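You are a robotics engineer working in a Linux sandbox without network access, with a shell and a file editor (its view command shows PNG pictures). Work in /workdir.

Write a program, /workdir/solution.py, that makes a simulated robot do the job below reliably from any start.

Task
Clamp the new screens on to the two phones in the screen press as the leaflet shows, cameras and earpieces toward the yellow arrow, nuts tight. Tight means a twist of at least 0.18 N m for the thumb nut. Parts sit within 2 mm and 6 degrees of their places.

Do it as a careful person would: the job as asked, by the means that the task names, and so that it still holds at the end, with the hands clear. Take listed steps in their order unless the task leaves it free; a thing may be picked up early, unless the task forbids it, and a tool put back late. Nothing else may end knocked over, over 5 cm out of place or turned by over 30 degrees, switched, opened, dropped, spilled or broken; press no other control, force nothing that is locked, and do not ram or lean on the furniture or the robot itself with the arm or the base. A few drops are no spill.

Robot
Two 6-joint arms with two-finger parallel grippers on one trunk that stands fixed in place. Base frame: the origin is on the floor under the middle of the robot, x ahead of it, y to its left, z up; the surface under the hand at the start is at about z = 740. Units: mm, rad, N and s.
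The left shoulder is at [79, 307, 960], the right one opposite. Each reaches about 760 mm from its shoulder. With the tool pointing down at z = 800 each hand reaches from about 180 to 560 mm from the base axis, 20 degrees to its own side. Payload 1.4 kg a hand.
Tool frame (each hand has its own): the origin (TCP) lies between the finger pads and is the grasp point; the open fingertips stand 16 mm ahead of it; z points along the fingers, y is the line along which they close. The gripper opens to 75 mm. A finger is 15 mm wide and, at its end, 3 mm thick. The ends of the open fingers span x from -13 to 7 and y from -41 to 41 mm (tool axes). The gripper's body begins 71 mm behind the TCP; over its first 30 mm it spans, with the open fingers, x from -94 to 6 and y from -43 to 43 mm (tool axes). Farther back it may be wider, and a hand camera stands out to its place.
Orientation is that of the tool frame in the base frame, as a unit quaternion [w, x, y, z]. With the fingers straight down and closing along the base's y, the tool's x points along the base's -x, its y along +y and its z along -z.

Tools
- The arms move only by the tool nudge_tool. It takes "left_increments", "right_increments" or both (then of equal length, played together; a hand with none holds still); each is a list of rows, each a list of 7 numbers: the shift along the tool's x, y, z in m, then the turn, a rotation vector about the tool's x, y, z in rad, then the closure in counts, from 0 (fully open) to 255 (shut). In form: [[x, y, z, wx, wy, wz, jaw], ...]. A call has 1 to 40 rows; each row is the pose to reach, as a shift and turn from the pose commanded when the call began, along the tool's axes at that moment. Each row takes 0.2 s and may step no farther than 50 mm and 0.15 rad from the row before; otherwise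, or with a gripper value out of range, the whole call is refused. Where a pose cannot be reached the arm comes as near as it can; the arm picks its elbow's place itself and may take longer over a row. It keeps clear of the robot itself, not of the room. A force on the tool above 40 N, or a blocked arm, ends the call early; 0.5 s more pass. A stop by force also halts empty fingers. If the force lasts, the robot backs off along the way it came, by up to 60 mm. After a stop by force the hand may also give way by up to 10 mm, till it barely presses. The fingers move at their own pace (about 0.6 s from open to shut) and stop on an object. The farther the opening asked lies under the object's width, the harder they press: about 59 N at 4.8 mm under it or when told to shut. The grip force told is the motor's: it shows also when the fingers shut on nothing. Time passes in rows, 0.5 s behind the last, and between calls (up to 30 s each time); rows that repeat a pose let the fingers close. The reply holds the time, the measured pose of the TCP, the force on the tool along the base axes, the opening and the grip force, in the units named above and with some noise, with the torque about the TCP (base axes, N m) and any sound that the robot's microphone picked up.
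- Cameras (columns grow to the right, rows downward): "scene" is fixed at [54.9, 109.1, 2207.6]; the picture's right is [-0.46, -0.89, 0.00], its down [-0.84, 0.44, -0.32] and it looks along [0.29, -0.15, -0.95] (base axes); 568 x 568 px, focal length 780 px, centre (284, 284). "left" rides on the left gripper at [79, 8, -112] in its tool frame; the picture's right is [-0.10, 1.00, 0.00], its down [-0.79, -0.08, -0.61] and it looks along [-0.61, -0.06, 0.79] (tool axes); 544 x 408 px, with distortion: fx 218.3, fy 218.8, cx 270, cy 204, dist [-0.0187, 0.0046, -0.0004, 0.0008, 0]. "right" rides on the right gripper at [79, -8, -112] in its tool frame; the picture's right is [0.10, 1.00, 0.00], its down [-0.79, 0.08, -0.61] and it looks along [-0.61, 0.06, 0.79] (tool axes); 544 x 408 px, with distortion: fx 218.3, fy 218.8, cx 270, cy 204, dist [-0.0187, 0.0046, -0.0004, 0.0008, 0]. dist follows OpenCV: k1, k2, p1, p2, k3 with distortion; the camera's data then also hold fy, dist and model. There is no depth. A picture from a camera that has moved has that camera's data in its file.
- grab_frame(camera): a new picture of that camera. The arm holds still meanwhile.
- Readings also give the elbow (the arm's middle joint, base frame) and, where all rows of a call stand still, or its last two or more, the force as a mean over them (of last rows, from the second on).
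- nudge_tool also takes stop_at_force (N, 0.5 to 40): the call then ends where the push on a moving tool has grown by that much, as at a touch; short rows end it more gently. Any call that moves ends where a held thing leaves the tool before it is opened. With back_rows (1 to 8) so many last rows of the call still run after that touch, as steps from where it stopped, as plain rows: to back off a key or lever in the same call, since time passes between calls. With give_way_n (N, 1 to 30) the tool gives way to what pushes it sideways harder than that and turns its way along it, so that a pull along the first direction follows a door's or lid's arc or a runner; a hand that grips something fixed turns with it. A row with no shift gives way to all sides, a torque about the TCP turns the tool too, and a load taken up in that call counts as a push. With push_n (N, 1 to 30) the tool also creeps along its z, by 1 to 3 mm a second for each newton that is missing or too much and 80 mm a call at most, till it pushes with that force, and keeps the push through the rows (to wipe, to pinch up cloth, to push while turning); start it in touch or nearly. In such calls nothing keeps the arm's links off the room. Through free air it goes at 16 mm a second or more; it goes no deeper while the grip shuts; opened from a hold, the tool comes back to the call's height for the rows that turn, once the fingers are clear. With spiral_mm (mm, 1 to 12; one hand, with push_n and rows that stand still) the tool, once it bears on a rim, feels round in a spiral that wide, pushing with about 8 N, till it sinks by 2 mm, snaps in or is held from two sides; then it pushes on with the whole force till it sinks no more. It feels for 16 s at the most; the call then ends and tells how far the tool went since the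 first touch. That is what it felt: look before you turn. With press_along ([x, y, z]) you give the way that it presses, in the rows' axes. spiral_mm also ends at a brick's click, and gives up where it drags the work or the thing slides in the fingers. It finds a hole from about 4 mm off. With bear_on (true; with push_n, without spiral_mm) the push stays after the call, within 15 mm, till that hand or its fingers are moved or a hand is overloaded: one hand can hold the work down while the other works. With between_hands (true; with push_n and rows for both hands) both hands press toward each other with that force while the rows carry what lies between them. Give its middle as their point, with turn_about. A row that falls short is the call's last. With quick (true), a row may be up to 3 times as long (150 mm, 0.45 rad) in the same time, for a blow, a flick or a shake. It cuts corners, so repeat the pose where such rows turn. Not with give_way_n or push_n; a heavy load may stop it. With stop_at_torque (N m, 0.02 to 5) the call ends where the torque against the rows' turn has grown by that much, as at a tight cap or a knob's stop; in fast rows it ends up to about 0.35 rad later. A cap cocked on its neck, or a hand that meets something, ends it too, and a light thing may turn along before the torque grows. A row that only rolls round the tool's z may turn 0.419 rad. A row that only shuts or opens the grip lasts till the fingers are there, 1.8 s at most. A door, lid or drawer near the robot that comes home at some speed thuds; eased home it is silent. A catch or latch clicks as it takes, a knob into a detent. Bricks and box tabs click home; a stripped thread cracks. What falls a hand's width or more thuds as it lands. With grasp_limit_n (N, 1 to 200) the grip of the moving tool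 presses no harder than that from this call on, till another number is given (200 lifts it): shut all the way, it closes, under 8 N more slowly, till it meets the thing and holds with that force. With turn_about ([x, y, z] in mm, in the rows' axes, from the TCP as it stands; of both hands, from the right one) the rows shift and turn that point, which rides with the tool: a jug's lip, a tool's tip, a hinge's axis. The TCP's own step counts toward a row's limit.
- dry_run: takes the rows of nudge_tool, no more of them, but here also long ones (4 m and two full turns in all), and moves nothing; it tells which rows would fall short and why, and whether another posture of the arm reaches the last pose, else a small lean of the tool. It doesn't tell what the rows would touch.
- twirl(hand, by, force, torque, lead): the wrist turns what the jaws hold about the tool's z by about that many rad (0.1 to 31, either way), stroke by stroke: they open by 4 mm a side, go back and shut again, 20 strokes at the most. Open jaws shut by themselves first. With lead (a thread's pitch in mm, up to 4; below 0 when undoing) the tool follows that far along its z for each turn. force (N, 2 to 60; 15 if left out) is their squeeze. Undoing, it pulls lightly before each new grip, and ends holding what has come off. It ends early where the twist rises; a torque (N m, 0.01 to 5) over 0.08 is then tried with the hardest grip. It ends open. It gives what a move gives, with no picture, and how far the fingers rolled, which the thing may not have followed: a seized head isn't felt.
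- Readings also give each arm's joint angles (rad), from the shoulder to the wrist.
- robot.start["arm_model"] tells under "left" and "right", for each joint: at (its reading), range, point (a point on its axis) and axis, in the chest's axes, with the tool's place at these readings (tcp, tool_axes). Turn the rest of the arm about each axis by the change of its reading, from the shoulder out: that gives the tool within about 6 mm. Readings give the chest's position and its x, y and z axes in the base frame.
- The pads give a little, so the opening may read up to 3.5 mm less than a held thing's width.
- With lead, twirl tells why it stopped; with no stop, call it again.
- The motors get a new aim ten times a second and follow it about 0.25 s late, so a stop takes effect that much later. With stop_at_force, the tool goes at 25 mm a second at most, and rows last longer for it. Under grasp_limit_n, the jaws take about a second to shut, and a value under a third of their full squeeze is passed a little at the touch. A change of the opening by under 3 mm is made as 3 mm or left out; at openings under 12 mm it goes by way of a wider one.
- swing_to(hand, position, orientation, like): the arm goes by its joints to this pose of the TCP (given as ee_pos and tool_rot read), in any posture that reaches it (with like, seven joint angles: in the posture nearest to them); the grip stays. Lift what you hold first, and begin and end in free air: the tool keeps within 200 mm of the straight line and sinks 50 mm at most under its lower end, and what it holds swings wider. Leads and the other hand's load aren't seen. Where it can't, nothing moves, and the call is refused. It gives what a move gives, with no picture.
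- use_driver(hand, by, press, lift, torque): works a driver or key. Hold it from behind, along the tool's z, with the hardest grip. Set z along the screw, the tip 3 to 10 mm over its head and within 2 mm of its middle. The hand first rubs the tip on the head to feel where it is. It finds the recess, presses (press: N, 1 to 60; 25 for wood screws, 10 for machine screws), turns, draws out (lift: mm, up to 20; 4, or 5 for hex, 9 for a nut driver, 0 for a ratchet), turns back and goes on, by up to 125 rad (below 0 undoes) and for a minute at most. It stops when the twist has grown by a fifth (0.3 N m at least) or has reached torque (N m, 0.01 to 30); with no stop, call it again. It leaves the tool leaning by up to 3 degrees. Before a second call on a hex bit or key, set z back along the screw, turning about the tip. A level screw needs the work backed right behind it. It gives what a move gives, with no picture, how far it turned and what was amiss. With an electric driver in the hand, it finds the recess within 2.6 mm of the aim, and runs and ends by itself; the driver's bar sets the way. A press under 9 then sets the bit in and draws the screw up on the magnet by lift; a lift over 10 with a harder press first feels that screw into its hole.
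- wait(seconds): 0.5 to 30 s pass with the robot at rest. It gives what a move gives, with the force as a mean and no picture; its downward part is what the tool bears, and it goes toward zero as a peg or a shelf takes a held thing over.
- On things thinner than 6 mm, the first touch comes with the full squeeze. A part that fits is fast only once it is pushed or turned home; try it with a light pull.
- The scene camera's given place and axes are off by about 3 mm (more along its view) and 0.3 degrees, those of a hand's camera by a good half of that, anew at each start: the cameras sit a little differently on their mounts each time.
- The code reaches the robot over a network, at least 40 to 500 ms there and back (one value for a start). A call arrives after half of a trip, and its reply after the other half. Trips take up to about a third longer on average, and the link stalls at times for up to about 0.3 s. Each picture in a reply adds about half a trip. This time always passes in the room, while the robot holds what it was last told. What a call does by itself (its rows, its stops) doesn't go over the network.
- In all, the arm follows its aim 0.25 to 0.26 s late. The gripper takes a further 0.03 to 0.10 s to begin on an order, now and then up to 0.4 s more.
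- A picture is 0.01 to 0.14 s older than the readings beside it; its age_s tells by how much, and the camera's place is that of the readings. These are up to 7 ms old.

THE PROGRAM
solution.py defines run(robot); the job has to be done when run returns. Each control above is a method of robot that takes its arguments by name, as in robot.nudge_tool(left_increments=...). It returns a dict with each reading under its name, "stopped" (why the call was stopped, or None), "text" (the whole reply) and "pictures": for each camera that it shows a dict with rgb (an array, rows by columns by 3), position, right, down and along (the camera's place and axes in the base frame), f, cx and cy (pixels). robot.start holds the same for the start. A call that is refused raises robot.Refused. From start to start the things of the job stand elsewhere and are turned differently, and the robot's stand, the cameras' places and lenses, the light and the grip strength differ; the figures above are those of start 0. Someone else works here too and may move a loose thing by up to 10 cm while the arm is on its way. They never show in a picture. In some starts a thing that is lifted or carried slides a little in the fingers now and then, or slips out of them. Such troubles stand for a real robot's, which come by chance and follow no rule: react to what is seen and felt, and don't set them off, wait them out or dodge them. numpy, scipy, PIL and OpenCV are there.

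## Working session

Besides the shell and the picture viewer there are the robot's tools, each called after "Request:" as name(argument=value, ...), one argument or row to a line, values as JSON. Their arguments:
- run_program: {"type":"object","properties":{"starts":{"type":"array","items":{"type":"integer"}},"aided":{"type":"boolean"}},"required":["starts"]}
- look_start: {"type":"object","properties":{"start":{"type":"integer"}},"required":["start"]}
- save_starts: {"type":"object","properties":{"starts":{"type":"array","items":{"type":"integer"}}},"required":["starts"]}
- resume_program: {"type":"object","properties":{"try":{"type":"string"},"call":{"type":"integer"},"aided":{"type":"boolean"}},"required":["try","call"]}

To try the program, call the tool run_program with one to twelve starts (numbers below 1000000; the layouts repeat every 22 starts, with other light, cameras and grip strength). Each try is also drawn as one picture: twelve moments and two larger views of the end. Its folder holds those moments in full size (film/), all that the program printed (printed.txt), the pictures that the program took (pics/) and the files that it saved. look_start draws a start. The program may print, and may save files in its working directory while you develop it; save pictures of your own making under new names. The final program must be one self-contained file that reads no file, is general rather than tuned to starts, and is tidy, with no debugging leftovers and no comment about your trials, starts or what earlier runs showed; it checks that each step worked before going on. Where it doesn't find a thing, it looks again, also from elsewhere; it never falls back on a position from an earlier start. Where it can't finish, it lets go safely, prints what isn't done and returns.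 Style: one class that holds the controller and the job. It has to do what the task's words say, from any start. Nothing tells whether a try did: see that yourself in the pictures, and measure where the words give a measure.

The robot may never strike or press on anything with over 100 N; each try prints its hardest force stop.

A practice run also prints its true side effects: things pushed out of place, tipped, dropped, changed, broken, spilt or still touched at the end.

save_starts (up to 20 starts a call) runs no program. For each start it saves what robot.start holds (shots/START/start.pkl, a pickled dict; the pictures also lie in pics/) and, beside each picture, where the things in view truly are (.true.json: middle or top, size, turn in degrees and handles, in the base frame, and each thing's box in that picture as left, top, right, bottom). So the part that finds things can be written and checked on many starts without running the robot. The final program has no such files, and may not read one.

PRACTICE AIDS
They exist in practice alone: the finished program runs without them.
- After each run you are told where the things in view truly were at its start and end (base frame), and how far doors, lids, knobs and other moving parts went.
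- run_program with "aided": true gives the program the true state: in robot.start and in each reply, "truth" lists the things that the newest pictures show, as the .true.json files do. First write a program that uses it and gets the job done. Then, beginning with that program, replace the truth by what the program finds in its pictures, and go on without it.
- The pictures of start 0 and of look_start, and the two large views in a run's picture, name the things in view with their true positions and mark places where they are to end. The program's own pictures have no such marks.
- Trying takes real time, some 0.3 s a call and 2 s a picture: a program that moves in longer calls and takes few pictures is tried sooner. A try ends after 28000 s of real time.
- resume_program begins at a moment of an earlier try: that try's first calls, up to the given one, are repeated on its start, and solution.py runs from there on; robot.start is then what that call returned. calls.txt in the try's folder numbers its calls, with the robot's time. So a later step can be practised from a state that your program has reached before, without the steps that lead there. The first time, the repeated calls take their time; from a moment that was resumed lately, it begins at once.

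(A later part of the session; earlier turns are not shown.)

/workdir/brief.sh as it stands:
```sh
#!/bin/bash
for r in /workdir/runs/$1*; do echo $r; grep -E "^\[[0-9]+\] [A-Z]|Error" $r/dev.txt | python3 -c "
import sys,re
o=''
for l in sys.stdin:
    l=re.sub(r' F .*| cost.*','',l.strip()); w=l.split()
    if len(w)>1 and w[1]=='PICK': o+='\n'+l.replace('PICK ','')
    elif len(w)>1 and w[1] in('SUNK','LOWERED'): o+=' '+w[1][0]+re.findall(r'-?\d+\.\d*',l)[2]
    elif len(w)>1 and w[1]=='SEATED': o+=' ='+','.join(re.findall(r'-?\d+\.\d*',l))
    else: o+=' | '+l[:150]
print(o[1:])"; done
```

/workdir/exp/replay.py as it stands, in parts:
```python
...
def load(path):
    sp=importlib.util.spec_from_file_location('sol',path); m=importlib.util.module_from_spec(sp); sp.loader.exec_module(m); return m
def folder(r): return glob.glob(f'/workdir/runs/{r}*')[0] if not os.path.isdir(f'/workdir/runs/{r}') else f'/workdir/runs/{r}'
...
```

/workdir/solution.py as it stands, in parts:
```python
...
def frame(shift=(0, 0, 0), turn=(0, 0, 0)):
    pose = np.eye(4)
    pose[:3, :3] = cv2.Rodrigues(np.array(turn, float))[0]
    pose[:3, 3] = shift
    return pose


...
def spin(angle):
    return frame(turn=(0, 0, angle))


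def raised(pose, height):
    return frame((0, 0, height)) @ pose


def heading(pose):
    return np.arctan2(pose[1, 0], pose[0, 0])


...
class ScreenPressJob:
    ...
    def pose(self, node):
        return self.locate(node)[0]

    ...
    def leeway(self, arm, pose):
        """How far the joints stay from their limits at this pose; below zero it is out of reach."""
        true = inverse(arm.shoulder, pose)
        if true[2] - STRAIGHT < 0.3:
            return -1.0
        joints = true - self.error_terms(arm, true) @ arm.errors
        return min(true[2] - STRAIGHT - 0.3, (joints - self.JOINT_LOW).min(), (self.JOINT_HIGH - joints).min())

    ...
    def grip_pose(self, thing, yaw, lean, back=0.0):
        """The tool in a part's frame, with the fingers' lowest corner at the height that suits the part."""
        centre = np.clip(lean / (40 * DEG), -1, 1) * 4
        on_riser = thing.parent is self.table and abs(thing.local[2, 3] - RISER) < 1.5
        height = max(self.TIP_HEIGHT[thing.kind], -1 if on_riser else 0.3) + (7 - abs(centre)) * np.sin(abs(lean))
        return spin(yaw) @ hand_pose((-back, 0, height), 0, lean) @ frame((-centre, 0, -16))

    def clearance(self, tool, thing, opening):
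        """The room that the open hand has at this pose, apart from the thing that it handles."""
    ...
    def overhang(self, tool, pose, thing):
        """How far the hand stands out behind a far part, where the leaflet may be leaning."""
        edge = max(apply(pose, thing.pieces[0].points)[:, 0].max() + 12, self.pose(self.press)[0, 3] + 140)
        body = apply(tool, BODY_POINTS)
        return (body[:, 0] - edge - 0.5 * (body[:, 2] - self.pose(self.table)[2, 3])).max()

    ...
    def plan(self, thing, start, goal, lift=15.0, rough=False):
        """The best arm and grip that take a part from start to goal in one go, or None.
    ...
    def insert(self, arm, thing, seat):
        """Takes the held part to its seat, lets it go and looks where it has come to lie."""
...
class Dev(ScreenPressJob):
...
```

```bash
cd /workdir && cat src/e_job.py
```

```text
    # Finding the parts.

    def seek(self, view, things, fallen=False):
        for thing in things:
            for aslant in range(1 + fallen):
                if not thing.found and (view.fits or thing is self.press):
                    self.search(view, thing, aslant)

    def survey(self, things, near=None):
        """Looks over the table, from more and more places, till these things are on the map."""
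        right, left = self.arms
        stations = [(arm, hand_pose((x, y, z), 0, lean * DEG))
                    for arm, y, z in ((right, -260, 1000), (left, 130, 1000), (right, -430, 970), (right, -100, 970),
                                      (left, 300, 970), (left, 40, 950))
                    for x, lean in ((390, 5), (260, 0), (510, 22))]
        if near is not None:
            stations.sort(key=lambda station: norm(apply(station[1], (0, 0, 250))[:2] - near[:2]))
            arm = min(self.arms, key=lambda arm: norm(arm.shoulder - near) + 60 * arm.parked)
            stations[:0] = [(arm, self.within_reach(arm, frame((*near[:2], z), (0, 0, yaw)) @ hand_pose((25, 0, 0))))
                            for z, yaw in ((890, 0), (870, 0.7), (870, -0.7))]
        for arm, pose in stations:
            if all(thing.found for thing in things) and (near is not None or all(a.surveyed for a in self.arms)):
                break
            if self.leeway(arm, pose) < 0:
                continue
            self.use(arm)
            self.travel(arm, pose)
            view = self.take_view(arm)
            if arm.jaw == 0:
                self.fit_fingers(view)
            self.track(view)
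            self.seek(view, things, fallen=near is not None)
            arm.surveyed = True
        return all(thing.found for thing in things)

    def check_earpiece(self, view, screen):
        """Turns a screen's frame round if its earpiece slot shows at the other end."""
        pose = self.relate(screen, view.arm.camera)[0]
        marks = []
        for end in (1, -1):
            strip = lattice((49.5, -9, 2.7), (55.5, 9, 2.7), 0.5) * (end, 1, 1)
            pixels = project(view.picture, apply(pose, strip))
            if not sample(view.free, pixels, cv2.INTER_NEAREST).all():
                return False
            shade = np.log(sample(view.light, pixels).reshape(13, -1).mean(1) + 0.003)
            shade *= 1 if screen.name == "black screen" else -1
            marks.append(shade[4:9].max() - max(shade[:3].min(), shade[-3:].min()))
        self.debug("earpiece", marks)
        if marks[1] > marks[0] + 0.25:
            change = np.eye(len(self.cov))
            change[screen.states, screen.states] = adjoint(spin(np.pi))
            screen.local, self.cov = screen.local @ spin(np.pi), change @ self.cov @ change.T
        return abs(marks[0] - marks[1]) > 0.25

    # Planning a grip.

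    def jaw_gap(self, thing):
        return min(thing.size[1] + 14, 75)

    def grip_pose(self, thing, yaw, lean, back=0.0):
        """The tool in a part's frame, with the fingers' lowest corner at the height that suits the part."""
        centre = np.clip(lean / (40 * DEG), -1, 1) * 4
        on_riser = thing.parent is self.table and abs(thing.local[2, 3] - RISER) < 1.5
        height = max(self.TIP_HEIGHT[thing.kind], -1 if on_riser else 0.3) + (7 - abs(centre)) * np.sin(abs(lean))
        return spin(yaw) @ hand_pose((-back, 0, height), 0, lean) @ frame((-centre, 0, -16))

    def clearance(self, tool, thing, opening):
        """The room that the open hand has at this pose, apart from the thing that it handles."""
        fingers, body = apply(raised(tool, 6), self.finger_points(opening)), apply(tool, BODY_POINTS)
        points, margins = np.r_[fingers, body], np.r_[np.zeros(len(fingers)), np.full(len(body), 6)]
        room = min(box_distance(points, *PLATFORM).min() - 8, body[:, 2].min() - self.pose(self.table)[2, 3] - 6)
        for other in self.things:
            if other.found and other is not thing:
                local = apply(inv(self.pose(other)), points)
                near = (np.abs(local[:, :2]) < other.size[:2] / 2 + 27).all(1) & (local[:, 2] < POST_TOP + 12)
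                for piece in other.pieces if near.any() else ():
                    low, high = (*piece.outline.min(0), piece.bottom), (*piece.outline.max(0), piece.top)
                    room = min(room, (box_distance(local[near], low, high) - margins[near]).min())
        return room

    def overhang(self, tool, pose, thing):
        """How far the hand stands out behind a far part, where the leaflet may be leaning."""
        edge = max(apply(pose, thing.pieces[0].points)[:, 0].max() + 12, self.pose(self.press)[0, 3] + 140)
        body = apply(tool, BODY_POINTS)
        return (body[:, 0] - edge - 0.5 * (body[:, 2] - self.pose(self.table)[2, 3])).max()

    def stance_cost(self, arm, thing, pose, grip, lift):
        """What speaks against gripping the part like this at this pose, and lifting it; infinite if it can't be."""
        tool = pose @ grip
        leeway = self.leeway(arm, tool)
        leeway = leeway if leeway < 0 else min(leeway, self.leeway(arm, raised(tool, lift)))
        if leeway < 0.02 or self.overhang(tool, pose, thing) > 0:
            return np.inf
        room = self.clearance(tool, thing, self.jaw_gap(thing))
        stretch = max(0.85 + STRAIGHT - inverse(arm.shoulder, tool)[2], 0)
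        tried = sum(norm(pack(inv(stance) @ tool)[3:]) < 8 * DEG for stance in thing.stances)
        return np.inf if room < 1 else 80 * max(0.12 - leeway, 0) + 3 * max(5 - room, 0) + 35 * stretch + 4 * tried**2

    def plan(self, thing, start, goal, lift=15.0, rough=False):
        """The best arm and grip that take a part from start to goal in one go, or None.
        For a nut that need only get there roughly, the hand may lean farther."""
        is_round, keyed = thing.kind == "nut", thing.kind in ("phone", "screen")
        yaws = np.arange(0, 360, 180 if not is_round else 4 if rough else 12) * DEG
        leans = [*range(-25, self.MOST_LEAN[thing.kind] + 1, 5), *(range(38, 55, 2) if rough and is_round else ())]
        options = itertools.product(leans, (0,) if is_round else (0, 10, -10, 20, -20))
        best = SimpleNamespace(cost=np.inf)
        options = [(abs(lean - 4) + 2 * max(lean - 42, 0) + abs(back), lean * DEG, back) for lean, back in options]
        for base, lean, back in sorted(options):
            grips = [self.grip_pose(thing, yaw, lean, back) for yaw in yaws]
            for arm in self.arms if base < best.cost else ():
                costs = np.array([self.stance_cost(arm, thing, start, grip, 15) for grip in grips], float)[:, None]
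                if np.isfinite(costs).any():
                    costs = base + costs + [self.stance_cost(arm, thing, goal, grip, lift) for grip in grips]
                    costs[~np.eye(len(yaws), dtype=bool) & keyed] = np.inf
                    i, j = np.unravel_index(costs.argmin(), costs.shape)
                    if costs[i, j] < best.cost:
                        best = SimpleNamespace(cost=costs[i, j], arm=arm, grip=grips[i], lean=lean,
                                               turn=spin(yaws[j] - yaws[i]))
        return best if best.cost < np.inf else None

    def fits_at(self, thing, pose):
        """Whether a thing at this pose would lie clear of the others."""
        half = thing.size * (0.5, 0.5, 0)
        points = apply(pose, lattice(-half, half, 8))
        return all(box_distance(apply(inv(self.pose(other)), points)[:, :2], -other.size[:2] / 2, other.size[:2] / 2).min() > 8
                   for other in self.things if other.found and other is not thing)

    def plan_relay(self, thing, goal, lift):
        """A place that another part has left, from which this one can go on to its goal, and the plan to get it there."""
        start, table = self.pose(thing), self.pose(self.table)
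        for yaws in ((0,),) if thing.kind == "nut" else ((0, 180), (25, -25, 155, 205), (60, -60, 120, -120), (90, -90)):
            best = (np.inf, None, None)
            for spot, yaw in itertools.product(self.spots, yaws):
                pose = table @ spot @ spin(yaw * DEG)
                on_riser = spot[2, 3] > RISER / 2
                if (on_riser and (not thing.rest or yaw % 180)) or not self.fits_at(thing, pose):
                    continue
                second = self.plan(thing, pose, goal, lift)
                first = second and self.plan(thing, start, pose, rough=True)
                if first:
                    cost = first.cost + 2 * second.cost + 60 * (thing.kind == "screen" and not on_riser)
                    best = min(best, (cost, first, spot @ spin(yaw * DEG) @ first.turn), key=lambda entry: entry[0])
            if best[1]:
                return best[1:]
        return None

    def plan_drag(self, thing):
        """The arm, tool pose and shift that draw a thing to where it can be gripped."""
        start = self.pose(thing)
        top = apply(start, (0, 0, thing.size[2]))
        for length, angle in itertools.product((30, 50, 70), np.arange(0, 360, 45) * DEG):
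            shift = frame((length * np.cos(angle), length * np.sin(angle), 0))
            short = blend(start, shift @ start, 0.7)
            if not self.fits_at(thing, shift @ start) or not self.plan(thing, short, short, rough=True):
                continue
            for lean, yaw, arm in itertools.product((-10, 10, -20, 20, 30), (90, -90), self.arms):
                tool = hand_pose(top, heading(start) + yaw * DEG, lean * DEG) @ frame((-7 * np.sign(lean), 0, -16))
                leeway = min(self.leeway(arm, pose) for pose in (tool, raised(tool, 30), shift @ tool))
                if leeway > 0.05 and min(self.clearance(pose, thing, 75) for pose in (tool, shift @ tool)) > 1:
                    return SimpleNamespace(arm=arm, grip=inv(start) @ tool, shift=shift)
        raise RuntimeError(f"neither hand can get at the {thing.name}")

    # Handling a part.

    def lose(self, thing):
        thing.found, thing.last_place = False, self.pose(thing)[:3, 3]

    def sight(self, arm, thing):
        """Looks at a thing that is about to be gripped, and takes it off the map if it has gone."""
        view = self.look(arm, *[self.press] * (thing.parent is self.press), thing)
        if thing.number not in view.fits:
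            self.lose(thing)
            raise RuntimeError(f"the {thing.name} is not where it was")
        return view

    def pick(self, thing, plan):
        def goal():
            return self.pose(thing) @ plan.grip

        arm = plan.arm
        self.use(arm)
        arm.jaw = 0
        thing.stances.append(goal())
        self.travel(arm, raised(goal(), 45))
        view = self.sight(arm, thing)
        if thing.kind == "screen":
            before = heading(self.pose(thing))
            if not self.check_earpiece(view, thing) or np.cos(heading(self.pose(thing)) - before) < 0:
                raise RuntimeError("the earpiece is not at the end where it was expected")
        arm.jaw = int(255 * (1 - self.jaw_gap(thing) / 75))
        self.servo(arm, arm.tool, goal, spread(2 if thing.kind == "nut" else 4, 1.5, 0.8, 0.8, 2.5, 2),
                   lambda: self.sight(arm, thing))
        self.set_jaws(arm, 0, grasp_limit_n=self.SQUEEZE[thing.kind])
        if not self.grips(arm, thing):
            raise RuntimeError(f"the fingers missed the {thing.name}")
        self.hold(arm, thing)
        self.look(arm, thing)

    def hold(self, arm, thing):
        """Hangs a thing on the tool in the map; the fingers have centred it between them."""
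        thing.home = self.relate(thing, self.table)[0]
        if abs(thing.home[2, 3] - thing.rest) < 1 and thing.home[2, 2] > np.cos(DEG):
            self.spots.append(thing.home)
        self.attach(thing, arm.tool)
        arm.held = thing
        if thing.kind != "nut":
            across = thing.local[1, :2]
            thing.local = thing.local @ spin(-np.arctan(across[0] / across[1]))
        thing.local[1, 3] = 0
        self.loosen(thing, spread(0.7, 0.7, 0.2, 0.4, 0.3, 0.5))

    def let_go(self, arm, parent):
        thing, arm.held = arm.held, None
        self.attach(thing, parent)
        self.loosen(thing, spread(0.7, 0.7, 1, 0.7, 0.7, 0.7))
        self.set_jaws(arm, self.jaw_gap(thing))
        self.glide(arm, self.within_reach(arm, raised(self.pose(arm.tool), 45)))

    def set_down(self, arm, place):
        """Lays the held thing at a pose on the table."""
        def goal():
            return self.pose(self.table) @ raised(place, 1)

        thing = arm.held
        self.travel(arm, raised(goal(), 14) @ inv(thing.local))
        self.look(arm, thing)
        self.servo(arm, thing, goal, spread(3, 3, 2, 3, 3, 30 if thing.kind == "nut" else 3), lambda: self.look(arm, thing))
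        self.let_go(arm, self.table)
        self.settle(thing, place, spread(99, 99, 0.3, 0.2, 0.2, 99))

    def settle(self, thing, place, sigmas):
        """Tells the map that a thing has come to rest at this pose on its parent."""
        information = np.diag(sigmas**-2)
        self.loosen(thing, spread(0.5, 0.5, 2, 2, 2, 0.5))
        self.fuse(thing, thing.parent, information, information @ pack(inv(thing.local) @ place))

    def drag(self, thing, plan):
        """Presses the fingertips on a thing and draws it over the table."""
        def goal():
            return raised(self.pose(thing) @ plan.grip, 2)

        arm = plan.arm
        self.use(arm)
        arm.jaw = 0
        self.travel(arm, raised(plan.shift @ goal(), 40))
        self.sight(arm, thing)
        self.glide(arm, raised(goal(), 15))
        self.servo(arm, arm.tool, goal, spread(3, 5, 2, 1, 4, 4), lambda: self.look(arm, thing))
        shares = np.r_[np.zeros(5), eased(norm(plan.shift[:3, 3]) / 4)]
        path = [self.aim(arm, raised(blend(goal(), plan.shift @ goal(), share), -2)) for share in shares]
        self.drive(arm, path, np.outer(np.minimum(np.arange(len(path)) * 1.3, 5), (0, 0, -1)))
        self.drive(arm, [arm.joints])
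        self.glide(arm, self.within_reach(arm, raised(self.pose(arm.tool), 45)))
        self.lose(thing)
        thing.last_place = apply(plan.shift, thing.last_place)

    def misfit(self, thing, seat):
        """How far a part is shifted and turned from a pose in the press."""
        return pack(inv(seat) @ self.relate(thing, self.press)[0])

    def watch(self, arm):
        """Looks at the press and at the part in the hand."""
        view = self.look(arm, self.press, arm.held)
        if arm.held.number not in view.fits:
            raise RuntimeError(f"the {arm.held.name} has shifted in the fingers")
        return view

    def centre(self, arm, place, tolerance):
        """Brings the held part to a pose in the press."""
        self.servo(arm, arm.held, lambda: self.pose(self.press) @ place, tolerance, lambda: self.watch(arm))

    def carrying(self, arm, place):
        """The tool's pose at which the held part has a pose in the press."""
        return self.pose(self.press) @ place @ inv(arm.held.local)

    def engage(self, arm, mouth, tolerance):
        """Lines the held part up over a pose in the press, and lowers it a little way past that."""
        thing = arm.held
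        for _ in range(8):
            self.centre(arm, raised(mouth, 4), tolerance)
            self.glide(arm, self.carrying(arm, raised(mouth, -4)), 1.3)
            self.watch(arm)
            self.debug("sunk", thing, mouth)
            miss = self.misfit(thing, mouth)
            if miss[2] + abs(miss[4]) * thing.size[0] / 2 < -0.8 and np.abs(miss[:2]).max() < 2.2:
                return
        raise RuntimeError(f"the {thing.name} does not go in")

    def lower(self, arm, seat):
        """Slides the held part down the posts, and works it to and fro where it catches."""
        thing, stuck = arm.held, False
        for number in range(14):
            before = self.misfit(thing, seat)[2]
            depth = min(before + stuck, 5 if stuck else 13 if before > 34 else 40)
            heights = np.linspace(before + 1.5 * stuck, before - depth, 19 if stuck else 13)
            path = [self.aim(arm, self.carrying(arm, raised(seat, height))) for height in heights]
            sway = np.sin(np.arange(len(path)) * np.pi / 3) * (4.5 if stuck else 1.2 * (depth < 14))
            way = apply(spin((1 + number // 2 * 0.5) * np.pi / 2), self.pose(self.press)[:3, 0])
            self.drive(arm, path, np.outer(sway, way) - (0, 0, 1))
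            self.watch(arm)
            self.debug("lowered", thing, seat)
            after = self.misfit(thing, seat)[2]
            if after < 1.5:
                return
            stuck = before - after < max(depth - 3, 1.5)
        raise RuntimeError(f"the {thing.name} is stuck")

    def slide_on(self, arm, seat):
        """Puts the held mould or bar over its posts."""
        mouth = raised(seat, POST_TOP - seat[2, 3])
        self.travel(arm, self.carrying(arm, raised(mouth, 14)))
        self.watch(arm)
        self.engage(arm, mouth, spread(0.8, 0.7, 3, 1.5, 1, 0.35))
        self.lower(arm, seat)
        self.drive(arm, [arm.joints])

    def set_on(self, arm, seat):
        """Puts the held nut over its post, and lowers it on to the thread."""
        mouth = raised(seat, POST_TOP - seat[2, 3])
        self.travel(arm, self.carrying(arm, raised(mouth, 14)))
        self.watch(arm)
        self.engage(arm, mouth, spread(0.7, 0.7, 3, 2, 2, 30))
        self.glide(arm, self.carrying(arm, seat), 1.3, (0, 0, -1))
        self.watch(arm)
        self.debug("lowered", arm.held, seat)
        self.drive(arm, [arm.joints])

    def lay_in(self, arm, seat):
        """Brings the held part in between the posts, and centres it just over its seat in the mould."""
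        thing = arm.held
        mouth = raised(seat, BRACKET_TOP - seat[2, 3])
        gate = frame((0, np.sign(seat[1, 3]) * 85, -8)) @ mouth
        if self.relate(thing, self.press)[0][1, 3] / gate[1, 3] > 0.9:
            self.travel(arm, self.carrying(arm, gate))
        self.travel(arm, self.carrying(arm, raised(mouth, 12)))
        self.watch(arm)
        self.centre(arm, raised(mouth, 4), spread(1.3, 1.3, 3, 2, 1.5, 1))
        self.centre(arm, raised(seat, 3.2 if thing.kind == "screen" else 1.8), spread(0.6, 0.6, 1.8, 1.5, 1.2, 0.6))
        self.debug("lowered", thing, seat)

    def insert(self, arm, thing, seat):
        """Takes the held part to its seat, lets it go and looks where it has come to lie."""
        method = {"mould": self.slide_on, "bar": self.slide_on, "nut": self.set_on}.get(thing.kind, self.lay_in)
        try:
            method(arm, seat)
        except RuntimeError:
            if not self.grips(arm, thing):
                raise
            method(arm, seat)
        self.let_go(arm, self.press)
        self.sight(arm, thing)
        self.debug("seated", thing, seat)
```

```bash
cd /workdir && cat exp/dev.py exp/x5.py exp/replay.py exp/ed.py; ls exp runs
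```

```text
import pickle, time, traceback
np.set_printoptions(precision=1, suppress=True, linewidth=200)
def nice(x): return np.r_[x[:3], x[3:] / DEG]
T0, LIMIT = time.time(), 3000
class Recorder:
    def __init__(s, robot): s._r = robot; s.log = []; s.start = robot.start; s.Refused = robot.Refused
    def __getattr__(s, n):
        def f(**k):
            if time.time() - T0 > LIMIT: raise TimeoutError('dev limit')
            try: r = getattr(s._r, n)(**k)
            except s.Refused as e:
                s.log.append((n, k, str(e))); raise
            c = {a: b for a, b in r.items() if a not in ('pictures',)}
            c['pictures'] = {a: {**b, 'rgb': cv2.imencode('.png', np.asarray(b['rgb']))[1]} for a, b in r.get('pictures', {}).items()}
            s.log.append((n, k, c)); return r
        return f
class Dev(ScreenPressJob):
    lines = []
    def say(s, *a): s.lines.append(f'[{len(s.robot.log)}] ' + ' '.join(str(x) for x in a))
    def debug(s, what, *a):
        if what == 'candidate': t, p, f = a; s.say('  cand', t.name, p[:3, 3], f and f'{f.share:.2f} {f.quality:.2f} {f.strain:.0f}')
        elif len(a) == 2 and hasattr(a[0], 'kind'): s.say(what.upper(), a[0].name, nice(pack(inv(a[1]) @ s.relate(a[0], s.press)[0])), 'F', [np.array(s.reply[h + '_wrist_force']) for h in ('right', 'left')])
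        else: s.say(what, *a)
    def trace_servo(s, node, e, tol): s.say('   servo', getattr(node, 'name', 'tool'), nice(e), f'{np.abs(e / tol).max():.1f}')
    def track(s, view, first=()):
        super().track(view, first); s.view = view
        s.say('      see', ' '.join(f"{''.join(w[:3] for w in s.nodes[n].name.split())}:{f.quality:.2f}/{f.strain:.0f}{'M' * int(f.moved)}" for n, f in view.fits.items()), '' if view.arm.held is None else nice(pack(inv(view.arm.held.local))))
    def drive(s, arm, path, *a, **k):
        q = arm.joints
        try: super().drive(arm, path, *a, **k)
        finally: s.say('      drive', arm.name[0], len(path), 'want', np.round((path[-1] - q) * 1e3).astype(int), 'miss', np.round((arm.joints - path[-1]) * 1e3).astype(int), 'sag', np.round(arm.sag * 1e3).astype(int))
    def set_jaws(s, arm, o, **k):
        super().set_jaws(arm, o, **k); s.say('   jaws', o, s.opening(arm), s.reply[arm.name + '_grasp_force'])
    def pick(s, t, p):
        if hasattr(s.robot, '_r') and isinstance(s.robot, Recorder): checkpoint(s)
        s.say('PICK', t.name, p.arm.name, f'lean {p.lean / DEG:.0f} cost {p.cost:.0f}', p.grip[:3, 3], 'at', s.pose(t)[:3, 3]); super().pick(t, p)
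    def run_down(s, n, gap=None):
        if isinstance(s.robot, Recorder): checkpoint(s)
        s.say('TURN', n.local[:2, 3].round(), gap); super().run_down(n, gap)
    def drag(s, t, p): s.say('DRAG', t.name, s.pose(t)[:3, 3], p.shift[:2, 3]); super().drag(t, p)
    def set_down(s, a, p): s.say('DOWN', p[:3, 3].round()); super().set_down(a, p)
    def send(s, arm, *a, **k):
        try: super().send(arm, *a, **k)
        finally:
            for l in s.reply.get('text', '').splitlines():
                if 'sound' in l or 'hear' in l or 'microphone' in l: s.say('SOUND', l)
def restore(cls, rec):
    import base64, zlib
    job = cls.__new__(cls); vars(job).update(pickle.loads(zlib.decompress(base64.b64decode(STATE[1])))); job.robot = rec; BASE[0] = STATE[0]; return job
STATE = None
def devrun(robot, script):
    rec = Recorder(robot); job = restore(Dev, rec) if STATE else Dev(rec); t0 = time.time()
    try: script(job)
    except Exception: job.say(traceback.format_exc()); print(traceback.format_exc().splitlines()[-1])
    open('dev.txt', 'w').write('\n'.join(job.lines) + '\n')
    pickle.dump((robot.start, rec.log), open('log.pkl', 'wb')); print('calls', len(rec.log), 'real', round(time.time() - t0), 'cpu', round(time.process_time()))
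def checkpoint(job):
    d = {k: v for k, v in vars(job).items() if k not in ('robot', 'view')}; d['reply'] = {k: v for k, v in job.reply.items() if k != 'pictures'}
    pickle.dump(d, open(f'ck{len(job.robot.log) + BASE[0]}.pkl', 'wb'))
BASE = [0]
def script(job): job.run()
def run(robot): devrun(robot, script)
"""usage: replay.py RUN [call numbers to draw]; replays the log through the program kept in the run folder (or the current one with --cur)."""
import sys,pickle,glob,importlib.util,os
import numpy as np, cv2
def load(path):
    sp=importlib.util.spec_from_file_location('sol',path); m=importlib.util.module_from_spec(sp); sp.loader.exec_module(m); return m
def folder(r): return glob.glob(f'/workdir/runs/{r}*')[0] if not os.path.isdir(f'/workdir/runs/{r}') else f'/workdir/runs/{r}'
def logof(r): return pickle.load(open(folder(r)+'/log.pkl','rb'))
def decode(c): return {**c,'pictures':{a:{**b,'rgb':cv2.imdecode(b['rgb'],1)} for a,b in c['pictures'].items()}}
class End(BaseException): pass
class Play:
    class Refused(Exception): pass
    def __init__(s,r,stop=10**9): s.start,s.all=logof(r); s.log=[]; s.stop=stop
    def __getattr__(s,n):
        def f(**k):
            if len(s.log)>=min(len(s.all),s.stop): raise End
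            m,_,c=s.all[len(s.log)]
            if m!=n: print('diverged at',len(s.log),m,n); raise End
            s.log.append(0)
            if isinstance(c,str): raise s.Refused(c)
            return decode(c)
        return f
def overlay(m,job,view,sc=2):
    im=cv2.resize(np.ascontiguousarray(view.picture['rgb']),None,fx=sc,fy=sc,interpolation=cv2.INTER_CUBIC); dr=job.draw_labels(view)
    for t in job.things:
        if not t.found: continue
        e,_=job.visible_edges(view,t,dr)
        if len(e.points)==0: continue
        M=job.relate(t,view.arm.camera)[0]; uv,_=job.trace(view,M,e.points,e.along); f,o,g=job.match_edges(view,e,M,1.5)
        for a,b,gg in zip(uv,f,g):
            x,y=np.round((a+.5)*sc-.5).astype(int); im[y:y+1+(sc>2),x:x+1+(sc>2)]=(0,255,0) if gg and np.linalg.norm(a-b)<.6 else (255,255,0) if gg else (255,0,255)
    return im
if __name__=='__main__':
    args=[a for a in sys.argv[2:] if not a.startswith('--')]; want=list(map(int,args)); zoom='--zoom' in sys.argv; ims=[]
    if '--raw' in sys.argv:
        _,L=logof(sys.argv[1])
        for k in want:
            while not L[k-1][0]=='grab_frame': k-=1
            sc=4 if zoom else 2; ims.append(cv2.resize(list(decode(L[k-1][2])['pictures'].values())[0]['rgb'],None,fx=sc,fy=sc,interpolation=cv2.INTER_CUBIC))
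    else:
        m=load('/workdir/solution.py'); rb=Play(sys.argv[1],max(want) if want else 10**9)
        class J(m.Dev):
            def track(s,view,*a,**k):
                super().track(view,*a,**k)
                if len(rb.log) in want: ims.append(overlay(m,s,view,4 if zoom else 2))
        job=m.restore(J,rb) if m.STATE else J(rb)
        try: m.script(job)
        except (End,RuntimeError) as e: print('end',repr(e))
        open('/workdir/v/replay.txt','w').write('\n'.join(job.lines)+'\n')
    if ims:
        ims=[im[420:980,720:1440] if zoom else im[:570,130:950] for im in ims]
        if len(ims)>1: ims+=[ims[0]*0]*(len(ims)%2); ims=[np.hstack(ims[i:i+2]) for i in range(0,len(ims),2)]
        cv2.imwrite('/workdir/v/a.png',np.vstack(ims)[...,::-1])
import re
def sub(path,old,new,n=1):
    p='/workdir/src/'+[f for f in __import__('os').listdir('/workdir/src') if f.startswith(path)][0]; s=open(p).read()
    assert s.count(old)>=1,('missing',old[:70]); assert n!=1 or s.count(old)==1,('many',old[:70]); open(p,'w').write(s.replace(old,new))
def method(path,name,new):
    p='/workdir/src/'+[f for f in __import__('os').listdir('/workdir/src') if f.startswith(path)][0]; s=open(p).read()
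    m=re.search(r'^    def '+name+r'\(.*?(?=^    def |^    @|^    # |\Z)',s,re.S|re.M); assert m,name
    open(p,'w').write(s[:m.start()]+(new.strip('\n')+'\n\n' if new else '')+s[m.end():])
exp:
b1.py
b2.py
base.py
c1.py
c2.py
c3.py
c4.py
c5.py
c6.py
c7.py
cal.py
dev.py
e1.py
e2.py
e3.py
ed.py
fake.py
k1.py
k2.py
k3.py
k4.py
p1.py
p2.py
p3.py
q1.py
q2.py
q3.py
r1.py
r2.py
replay.py
t1.py
t2.py
vis0.py
x1.py
x2.py
x3.py
x4.py
x5.py

runs:
003_start4
004_start0
005_start12
006_start12
006_start4
007_start1
007_start10
007_start17
007_start3
007_start6
007_start7
008_start11
009_start11
009_start2
010_start17
011_start0
011_start15
011_start17
011_start19
012_start17
013_start0
013_start17
013_start19
014_start19
015_start19
016_start19
017_start19
018_start17
019_start0
019_start17
020_start0
020_start17
021_start0
022_start0
023_start0
024_start0
025_start0
026_start23
026_start27
026_start28
026_start29
026_start30
026_start34
026_start36
026_start38
026_start42
026_start43
```

```bash
cd /workdir && ./brief.sh 026_start27; ./brief.sh 026_start29; ./brief.sh 026_start30; cat exp/fake.py | head -80
```

```text
/workdir/runs/026_start27
[14] red mould right lean 5 S-3.2 L34.4 L18.1 L0.7 =0.2,0.6,0.1,-0.1,-0.1,0.1
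[43] blue mould right lean 30 S-5.1 L27.8 L0.4 =-0.1,-0.,0.3,-0.1,-0.,0.
[77] red phone right lean 5 | [86] TROUBLE stopped in row 11 (right hand): the held thing left the tool; the commanded pose is now the measured one
[91] red phone right lean 5 L1.9 =-0.,-0.2,0.,0.3,0.2,0.1
[109] blue phone left lean 40 L2.3 =-0.8,0.3,0.2,0.,0.1,0.1
[154] white screen right lean 5 L2.5 =-0.1,-0.4,0.7,-0.3,0.2,0.1 | [183] TROUBLE neither hand can get at the black screen | [184] TROUBLE neither hand can get at the black screen | [185] TROUBLE neither hand can get at the black screen | [186] TROUBLE neither hand can get at the black screen | [187] TROUBLE neither hand can get at the black screen | [188] TROUBLE neither hand can get at the black screen | [189] TROUBLE neither hand can get at the black screen | [190] TROUBLE neither hand can get at the black screen | [191] TROUBLE neither hand can get at the black screen | [192] TROUBLE neither hand can get at the black screen | [193] TROUBLE neither hand can get at the black screen | [194] TROUBLE neither hand can get at the black screen
/workdir/runs/026_start29
[14] red mould right lean 5 S-6.2 L34.8 L26.1 L0.5 =0.3,0.4,0.2,0.1,-0.1,0.
[41] blue mould left lean 15 S-3. L29.6 L1. =-0.,-0.5,0.6,-0.3,0.1,0.1
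[70] blue phone left lean 10 L1.6 =0.,-0.,0.2,0.1,0.1,0.1
[94] red phone right lean -10 L2.8 =-0.,-0.4,0.6,-0.2,0.2,-0.1
[111] white screen right lean 5 | [118] TROUBLE stopped in row 18 (right hand): the held thing left the tool; the commanded pose is now the measured one
[123] white screen right lean 5 L3. =0.1,-0.3,0.9,-0.1,0.2,-0.
[141] black screen left lean 5 | [144] TROUBLE the earpiece is not at the end where it was expected
[145] black screen left lean 15 L3.6 =0.1,-0.2,0.9,-0.2,0.,0.
[171] pad right lean 5 | [186] TROUBLE stopped in row 17 (right hand): the held thing left the tool; the commanded pose is now the measured one
[191] pad right lean 0 L1.3 =0.2,-0.2,0.2,-0.,0.2,0.1
[210] pad right lean -10 L0.9 =0.2,0.2,0.1,0.3,0.,0.3
[236] bar right lean 5 S-5.7 L2.6 L0.4 =0.1,-0.1,0.3,-0.1,0.,-0.2 | [264] DRAG bar [212.7 -48.1 729.8] [30.  0.]
[274] bar right lean 0 S-5.8 L11. L1.1 =0.2,0.4,0.6,-0.1,0.2,-0.
[296] nut right lean 5 | [299] TROUBLE the nut is not where it was
[302] nut right lean 5 | [321] TROUBLE stopped in row 8 (right hand): the held thing left the tool; the commanded pose is now the measured one
[326] nut right lean 5 | [339] TROUBLE stopped in row 40 (right hand): the held thing left the tool; the commanded pose is now the measured one
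[344] nut right lean 25 S-4.7 L-0.2 =0.3,-0.1,0.,-0.,-0.2,0.1
[368] nut right lean 5 S0.9 S-6.1 L0.4 =0.2,-1.,1.,0.1,-0.1,0.
[411] nut right lean 20 | [413] TROUBLE the nut is not where it was
[418] nut left lean 30 | [457] TROUBLE the left hand did not settle
[458] nut right lean 30 S-5.1 L0.2 =-0.7,-0.4,0.6,0.,-0.,-0.1
[479] nut left lean 20 | [482] TROUBLE the nut is not where it was
[489] nut right lean 15 | [492] TROUBLE the nut is not where it was
[497] nut left lean 5 | [500] TROUBLE the nut is not where it was
[511] nut right lean 15 | [516] TROUBLE the nut is not where it was
[521] nut left lean 5 | [524] TROUBLE the nut is not where it was
[535] nut right lean 15 | [538] TROUBLE the nut is not where it was
[543] nut left lean 5 | [546] TROUBLE the nut is not where it was
[555] nut right lean 10 | [558] TROUBLE the nut is not where it was
[563] nut left lean 5 | [566] TROUBLE the nut is not where it was
[581] nut right lean 20 | [584] TROUBLE the nut is not where it was
[587] nut right lean 15 | [589] TROUBLE the nut is not where it was
[592] nut right lean 30 | [594] TROUBLE the nut is not where it was
/workdir/runs/026_start30
[14] red mould right lean 5 | [22] TROUBLE stopped in row 10 (right hand): the held thing left the tool; the commanded pose is now the measured one
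[27] red mould right lean 5 S-5.2 L34.7 L24.1 L0.3 =0.4,0.4,0.1,-0.1,-0.,0.
[55] blue mould left lean 35 S-5.9 L34.7 L22.5 L0.4 =0.5,-0.6,0.2,-0.1,0.,0.1
[94] red phone right lean 5 L1.8 =-0.,-0.8,0.3,0.1,0.3,0.1
[115] blue phone left lean 35 | [126] TROUBLE stopped in row 7 (left hand): the held thing left the tool; the commanded pose is now the measured one
[132] blue phone right lean 10 L0.9 =-0.1,-0.6,0.,-0.1,0.2,0.2
[153] white screen right lean 5 L3.9 =-0.2,-0.2,0.8,0.,0.3,-0.2 | [177] TROUBLE neither hand can get at the black screen | [179] TROUBLE neither hand can get at the black screen | [180] TROUBLE neither hand can get at the black screen | [181] TROUBLE neither hand can get at the black screen | [182] TROUBLE neither hand can get at the black screen | [183] TROUBLE neither hand can get at the black screen | [184] TROUBLE neither hand can get at the black screen | [185] TROUBLE neither hand can get at the black screen | [186] TROUBLE neither hand can get at the black screen | [187] TROUBLE neither hand can get at the black screen | [188] TROUBLE neither hand can get at the black screen | [189] TROUBLE neither hand can get at the black screen
"""kinematic smoke test: perfect perception, no physics. usage: fake.py layout..."""
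import sys,time; sys.path.insert(0,'/workdir/exp')
from p1 import *
from types import SimpleNamespace as NS
from scipy.spatial.transform import Rotation
class Fake:
    class Refused(Exception): pass
    def __init__(s,job,start):
        s.job=job; s.start=start; s.r={k:v for k,v in start.items()}; s.cmd={a.name:job.read_pose(a) for a in job.arms}; s.log=[]; s.rows=0
    def put(s,h,p):
        s.cmd[h]=p; x,y,z,w=Rotation.from_matrix(p[:3,:3]).as_quat(); s.r={**s.r,h+'_ee_pos':list(p[:3,3]),h+'_tool_rot':[w,x,y,z],'stopped':None,h+'_moment':[0,0,0],'text':''}
    def swing_to(s,hand,position,orientation):
        w,x,y,z=orientation; s.put(hand,m.frame(position,Rotation.from_quat([x,y,z,w]).as_rotvec())); s.log.append(0); return s.r
    def nudge_tool(s,**k):
        s.log.append(0)
        for a in s.job.arms:
            rows=k.get(a.name+'_increments')
            if rows:
                assert len(rows)<=40; b=s.cmd[a.name]; prev=np.eye(4); s.rows+=len(rows)
                for r in rows:
                    f=m.frame(np.array(r[:3])*1000,r[3:6]); d=m.pack(np.linalg.inv(prev)@f); prev=f
                    assert np.linalg.norm(d[:3])<50 and np.linalg.norm(d[3:])<.15 and 0<=r[6]<=255,(d,r)
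                    q=m.inverse(a.shoulder,b@f)
                    if (q<s.job.JOINT_LOW-.1).any() or (q>s.job.JOINT_HIGH+.1).any(): print('limit',np.round(q,2))
                s.put(a.name,b@f); w=75*(1-r[6]/255)
                for t in s.job.things:
                    if (np.abs(m.apply(np.linalg.inv(s.job.pose(t)),m.apply(s.job.pose(a.tool),(0,0,16))))<(t.size[0]/2,8,9+6*(t.kind=="nut"))).all() and (a.held is t or a.held is None and 'grasp_limit_n' in k): w=max(w,t.size[1]-1)
                s.r[a.name+'_gripper_width']=w
        return s.r
class J(m.Dev):
    def take_view(s,arm): s.robot.log.append(0); return NS(arm=arm,fits={t.number:NS(quality=1,strain=0,moved=False,share=1) for t in s.things})
    def track(s,v,first=()): pass
    def fit_fingers(s,v): pass
    def check_earpiece(s,*a): return True
    def seek(s,v,things,fallen=False):
        for t in things:
            if not t.found: t.found=True; t.local[:2,3]=t.last_place[:2]
    def swivel(s,nut,plan,yaw,pitch=.13,**k):
        low=nut.local[2,3]<48.4 and k
        r=super().swivel(nut,plan,plan.first-.2 if low else yaw,pitch,**k); s.reply={**s.reply,'stopped':'torque' if low else None,plan.arm.name+'_moment':[0,0,.4]}; return r
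    def pick(s,t,p): s.out+=f" {t.kind[:2]}:{p.arm.name[0]}{p.lean/D:.0f}/{p.cost:.0f}"; super().pick(t,p)
    def set_down(s,a,p): s.out+=f">({p[0,3]:.0f},{p[1,3]:.0f},{p[2,3]:.0f})"; super().set_down(a,p)
    def drag(s,t,p): s.out+=f" DRAG{p.arm.name[0]}{s.pose(t)[0,3]:.0f}{p.shift[:2,3].round()}"; super().drag(t,p)
    def plan_strokes(s,n): p=super().plan_strokes(n); s.out+=f" T{p.arm.name[0]}{p.lean/D:.0f}/{(p.first-p.last)/D:.0f}" if p.lean else ''; return p
    out=''
    def let_go(s,arm,parent):
        t=arm.held; super().let_go(arm,parent)
        if parent is s.press: t.local=m.frame((*t.local[:2,3],dict(mould=14,phone=22,screen=28.4,pad=31.1,bar=38.3,nut=54.3)[t.kind]),(0,0,m.heading(t.local)))
        if parent is s.press and t.kind in('mould','bar','nut'): t.local[:2,3]=np.round(t.local[:2,3]/(80,46))*(80,46)
if __name__=='__main__':
    for i in map(int,sys.argv[1:]):
        job=world(i); job.__class__=J; job.lines=[]; job.robot=Fake(job,job.robot.start); t0=time.time()
        try: m.script(job)
        except Exception:
            import traceback; traceback.print_exc(limit=-3)
        print(i,'calls',len(job.robot.log),'rows',job.robot.rows,f'{time.time()-t0:.0f}s',job.out); open('/workdir/v/fake.txt','w').write('\n'.join(job.lines))
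```

View /workdir/start0/pics/000_scene.png

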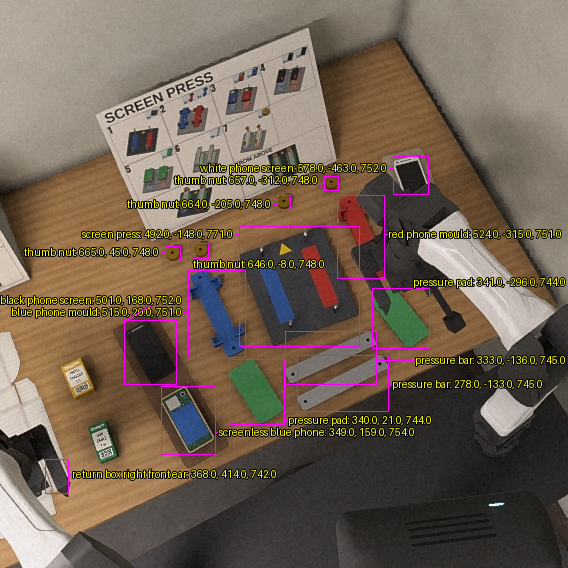

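```bash
cd /workdir && cat > exp/ck.py <<'E'
import sys,glob,pickle,re
sys.path.insert(0,'/workdir/exp')
from replay import *
m=load('/workdir/solution.py'); D=m.DEG
def ck(run,call=None):
    fs=sorted(glob.glob(folder(run)+'/ck*.pkl'),key=lambda f:int(re.findall(r'ck(\d+)',f)[0]))
    f=fs[-1] if call is None else folder(run)+f'/ck{call}.pkl'
    job=m.Dev.__new__(m.Dev); vars(job).update(pickle.load(open(f,'rb'))); job.robot=m.SimpleNamespace(log=[]); return job
E
cat > /tmp/d1.py <<'E'
import sys; sys.path.insert(0,'/workdir/exp')
from ck import *
for r in ('026_start27','026_start30','026_start36','026_start43'):
    j=ck(r); t=j.screens[0]; P=j.pose(t); goal=j.pose(j.press)@m.frame((0,46,28.4))
    print(r,t.name,P[:3,3],m.heading(P)/D,'press',j.pose(j.press)[:3,3],m.heading(goal)/D)
    for flip in (0,np.pi):
        p=j.plan(t,P@m.spin(flip),goal,20); print('  flip',flip,p and (p.arm.name,p.lean/D,p.cost))
    arm=j.arms[1]
    for yaw in (0,np.pi):
      for lean in (20,30,35,40,45,50):
        o=[]
        for back in (0,10,20,30):
            g=j.grip_pose(t,yaw,lean*D,back); tool=P@g
            o.append(f'lw {j.leeway(arm,tool):.2f}/{j.leeway(arm,m.raised(tool,15)):.2f} oh {j.overhang(tool,P,t):.0f} cl {j.clearance(tool,t,70):.1f}')
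        if 'lw 0' in ' '.join(o): print('   ',round(yaw),lean,' | '.join(o))
E
python3 /tmp/d1.py
```

```text
026_start27 black screen [566.4 101.3 750.2] 161.48001518903925 press [ 492.1 -187.4  739.7] -12.3312346278411
  flip 0 None
  flip 3.141592653589793 ('left', 40.0, np.float64(48.02315094044323))
    3 20 lw 0.43/0.42 oh -66 cl 82.6 | lw 0.54/0.52 oh -75 cl 82.6 | lw 0.63/0.61 oh -85 cl 82.6 | lw 0.71/0.69 oh -94 cl 82.6
    3 30 lw 0.82/0.80 oh -89 cl 62.1 | lw 0.89/0.88 oh -99 cl 62.1 | lw 0.95/0.94 oh -108 cl 62.1 | lw 1.02/1.01 oh -118 cl 62.1
    3 35 lw 0.96/0.95 oh -101 cl 51.1 | lw 1.03/1.02 oh -111 cl 51.1 | lw 1.09/1.08 oh -120 cl 51.1 | lw 1.09/1.09 oh -130 cl 51.1
    3 50 lw 1.01/1.05 oh -135 cl 16.4 | lw 0.98/1.03 oh -145 cl 16.4 | lw 0.95/0.98 oh -154 cl 16.4 | lw 0.93/0.93 oh -163 cl 16.4
026_start30 black screen [607.8 109.9 749.8] 161.91602319990628 press [ 481.3 -152.7  738.7] -16.897607000345353
  flip 0 None
  flip 3.141592653589793 ('left', 35.0, np.float64(35.45504284315751))
    3 20 lw -1.00/-1.00 oh -66 cl 83.0 | lw 0.03/-0.00 oh -75 cl 83.0 | lw 0.21/0.18 oh -85 cl 83.1 | lw 0.34/0.32 oh -94 cl 83.1
    3 30 lw 0.49/0.47 oh -90 cl 62.5 | lw 0.58/0.57 oh -99 cl 62.5 | lw 0.67/0.65 oh -109 cl 62.5 | lw 0.74/0.73 oh -118 cl 62.6
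    3 35 lw 0.68/0.67 oh -101 cl 51.6 | lw 0.75/0.74 oh -111 cl 51.6 | lw 0.83/0.82 oh -120 cl 51.6 | lw 0.90/0.89 oh -130 cl 51.6
    3 40 lw 0.83/0.82 oh -113 cl 40.2 | lw 0.90/0.89 oh -122 cl 40.2 | lw 0.97/0.96 oh -132 cl 40.2 | lw 1.02/1.02 oh -141 cl 40.3
    3 45 lw 0.96/0.96 oh -124 cl 28.6 | lw 0.99/1.02 oh -134 cl 28.6 | lw 1.02/1.06 oh -143 cl 28.6 | lw 1.05/1.09 oh -153 cl 28.7
    3 50 lw 0.98/1.02 oh -135 cl 16.8 | lw 1.01/1.05 oh -145 cl 16.8 | lw 1.04/1.08 oh -154 cl 16.9 | lw 1.06/1.10 oh -164 cl 16.9
026_start36 black screen [630.2 164.1 747.2] 171.26777769840967 press [ 475.7 -131.5  736.8] -11.253153356313543
  flip 0 None
  flip 3.141592653589793 ('left', 35.0, np.float64(31.0))
    3 20 lw -1.00/-1.00 oh -68 cl 82.1 | lw -1.00/-1.00 oh -78 cl 82.1 | lw 0.04/0.01 oh -88 cl 82.2 | lw 0.20/0.18 oh -98 cl 82.2
    3 30 lw 0.37/0.35 oh -93 cl 61.6 | lw 0.47/0.46 oh -103 cl 61.7 | lw 0.56/0.55 oh -112 cl 61.7 | lw 0.64/0.63 oh -122 cl 61.8
    3 35 lw 0.57/0.56 oh -105 cl 50.6 | lw 0.65/0.64 oh -115 cl 50.7 | lw 0.73/0.72 oh -125 cl 50.8 | lw 0.80/0.79 oh -134 cl 50.8
    3 40 lw 0.73/0.72 oh -117 cl 39.3 | lw 0.80/0.80 oh -127 cl 39.4 | lw 0.87/0.86 oh -136 cl 39.5 | lw 0.94/0.93 oh -146 cl 39.5
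    3 45 lw 0.87/0.87 oh -129 cl 27.7 | lw 0.93/0.93 oh -138 cl 27.8 | lw 0.96/0.99 oh -148 cl 27.9 | lw 0.99/1.02 oh -158 cl 27.9
    3 50 lw 0.92/0.96 oh -140 cl 16.0 | lw 0.95/0.99 oh -150 cl 16.0 | lw 0.98/1.02 oh -160 cl 16.1 | lw 1.00/1.04 oh -170 cl 16.1
026_start43 black screen [612.  191.9 747.2] -13.232118688480064 press [ 509.3 -104.   736.2] -6.238863401537944
  flip 0 ('left', 35.0, np.float64(31.066036214707015))
  flip 3.141592653589793 None
    0 20 lw 0.14/0.12 oh -66 cl 83.5 | lw 0.29/0.27 oh -76 cl 83.5 | lw 0.41/0.39 oh -86 cl 83.6 | lw 0.51/0.49 oh -96 cl 83.7
    0 30 lw 0.63/0.62 oh -91 cl 63.0 | lw 0.72/0.70 oh -100 cl 63.1 | lw 0.79/0.78 oh -110 cl 63.2 | lw 0.86/0.85 oh -120 cl 63.3
    0 35 lw 0.80/0.79 oh -103 cl 52.1 | lw 0.87/0.86 oh -112 cl 52.2 | lw 0.94/0.93 oh -122 cl 52.3 | lw 1.00/0.99 oh -132 cl 52.4
    0 40 lw 0.94/0.94 oh -114 cl 40.8 | lw 1.01/1.00 oh -124 cl 40.9 | lw 1.04/1.06 oh -134 cl 41.0 | lw 1.07/1.11 oh -144 cl 41.1
```

```bash
cd /workdir && ./brief.sh 026_start43 | cut -c1-700; ./brief.sh 026_start36 | cut -c1-500; grep -n "earpiece" runs/026*/dev.txt | grep -v TROUBLE | cut -c1-150; cat exp/p1.py | head -40
```

```text
/workdir/runs/026_start43
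[14] red mould right lean 5 S-2. L28.9 L0.3 =-0.2,0.3,0.1,0.,-0.,-0.1
[47] blue mould left lean 35 | [50] TROUBLE the blue mould is not where it was
[55] blue mould left lean 35 S-4.6 L26.4 L0.5 =0.2,-0.3,0.4,-0.1,0.1,0.
[81] red phone right lean 5 L1.4 =-0.1,-0.1,0.3,-0.3,0.3,-0.2
[102] blue phone left lean 35 | [110] TROUBLE stopped in row 16 (left hand): the held thing left the tool; the commanded pose is now the measured one
[117] blue phone left lean 35 L1.9 =-0.2,-0.,0.3,0.1,0.2,0.
[141] white screen right lean 20 | [179] TROUBLE the fingers missed the white screen
[181] white screen right lean 20 L3.9 =-0.2,-0.1,0.6,0.,0.2,-0.4
[239] black screen left lean 35 | [242] TROUBLE the earpiece is not at the end where it was expected | [243] TROUBLE neither hand can get at the black screen | [244] TROUBLE neither hand can get at the black screen | [245] TROUBLE neither hand can get at the black screen | [246] TROUBLE neither hand can get at the black screen | [247] TROUBLE neither hand can get at the black screen | [248] TROUBLE neither hand can get at the black screen | [249] TROUBLE neither hand can get at the black screen | [250] TROUBLE neither hand can get at the black screen | [251] TROUBLE neither hand can get at the black screen | [252] TROUBLE neither hand can get at the black screen | [253] TROUBLE neither hand 
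/workdir/runs/026_start36
[14] red mould right lean 5 S-2.4 L31. L0.2 =0.2,-0.5,0.5,0.2,0.2,-0.
[43] blue mould left lean 30 | [60] TROUBLE the blue mould has shifted in the fingers | [60] DOWN [566.  41.   0.]
[69] blue mould left lean 30 | [73] TROUBLE the blue mould is not where it was
[76] blue mould left lean 30 S-2.2 L34.2 L19.4 L0.4 =-0.8,-0.7,-0.1,0.1,-0.1,0.1
[106] red phone right lean 5 L1.1 =-0.3,-0.5,0.2,-0.1,0.4,0.1
[129] blue phone left lean 30 | [207] TROUBLE the blue phone has shifted in the fingers | [207] DOWN [480. 188.  11.]
[214] blue phone left lean 40 L1.5 =0.6,0.3,-0.1,-0.1,0.3,-0.2
[258] white screen right lean 5 L4.4 =0.,-0.6,1.,-0.2,0.5,-0.2 | [281] TROUBLE neither hand can get at the black screen | [282] TROUBLE neither hand can get at the black screen | [283] TROUBLE neither hand can get at the black screen | [284] TROUBLE neither hand can get at the black screen | [285] TROUBLE neither hand can get at the black screen | [286] TROUBLE neither hand can get at the black screen | [287] TROUBLE neither hand can get at the black screen | [288] TROUBLE neither hand can get a
runs/026_start27/dev.txt:259:[157] earpiece [np.float32(0.8392618), np.float32(0.10005331)]
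runs/026_start28/dev.txt:173:[110] earpiece [np.float32(0.73322797), np.float32(0.073571205)]
runs/026_start28/dev.txt:208:[134] earpiece [np.float32(1.1467652), np.float32(0.016305447)]
runs/026_start28/dev.txt:232:[151] earpiece [np.float32(0.5810454), np.float32(-0.0027282238)]
runs/026_start28/dev.txt:320:[180] earpiece [np.float32(0.15149021), np.float32(-0.079312086)]
runs/026_start29/dev.txt:188:[113] earpiece [np.float32(0.8887615), np.float32(0.096060276)]
runs/026_start29/dev.txt:205:[125] earpiece [np.float32(0.91748416), np.float32(0.059285164)]
runs/026_start29/dev.txt:232:[144] earpiece [np.float32(-0.10527897), np.float32(1.1757758)]
runs/026_start29/dev.txt:238:[147] earpiece [np.float32(0.99357605), np.float32(-0.048306942)]
runs/026_start30/dev.txt:278:[155] earpiece [np.float32(0.9368055), np.float32(0.056282043)]
runs/026_start34/dev.txt:269:[142] earpiece [np.float32(0.58275664), np.float32(0.046621323)]
runs/026_start34/dev.txt:299:[163] earpiece [np.float32(-0.038283348), np.float32(1.0775609)]
runs/026_start34/dev.txt:305:[166] earpiece [np.float32(1.2232571), np.float32(-0.31880188)]
runs/026_start36/dev.txt:403:[261] earpiece [np.float32(1.1113867), np.float32(0.07012224)]
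runs/026_start42/dev.txt:244:[129] earpiece [np.float32(0.678594), np.float32(0.03633356)]
runs/026_start42/dev.txt:277:[152] earpiece [np.float32(1.2311518), np.float32(-0.10324001)]
runs/026_start43/dev.txt:262:[144] earpiece [np.float32(1.0254445), np.float32(0.04471636)]
runs/026_start43/dev.txt:321:[183] earpiece [np.float32(1.1171352), np.float32(0.12776661)]
runs/026_start43/dev.txt:408:[242] earpiece [np.float32(-0.46762276), np.float32(0.03788662)]
import sys,json,time; sys.path.insert(0,'/workdir/exp')
from replay import *
m=load('/workdir/solution.py'); D=m.DEG
def world(i):
    class R: start=pickle.load(open(f'/workdir/shots/{i}/start.pkl','rb'))
    job=m.ScreenPressJob(R); tr=json.load(open(f'/workdir/shots/{i}/pics/000_scene.true.json'))['things']; z=tr[0]['foot_top_z'][0]; job.table.local[2,3]=z
    for t in job.things:
        u=[u for u in tr if u['name'].split()[-1]==t.kind and t.name.split()[0] in u['name']][0]; tr.remove(u)
        t.local=m.frame((*u['centre'][:2],t.rest),(0,0,(u['yaw']+90)*D)); t.found=True
    return job
if __name__=='__main__':
  for i in range(22):
    job=world(i); z=14; out=[]; t0=time.time()
    for pair in (job.moulds, job.phones, job.screens, job.pads, job.bars, job.nuts[:2], job.nuts[2:]):
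        for t,y in zip(pair,(46,-46)):
            seat=m.frame((0 if t.kind!='nut' else 80 if t in job.nuts[:2] else -80,y,z)); lift=(m.POST_TOP+8-z) if t.kind in('mould','bar','nut') else 20
            p=job.plan(t,job.pose(t),job.pose(job.press)@seat,lift)
            out.append(f"{p.arm.name[0]}{p.lean/D:.0f}/{p.cost:.0f}".ljust(8) if p else 'NONE    '); t.parent=job.press; t.local=seat
        if t.kind!='nut': z+=t.size[2]
    print(f'{i:2}',''.join(out),f'{time.time()-t0:.0f}s')
```

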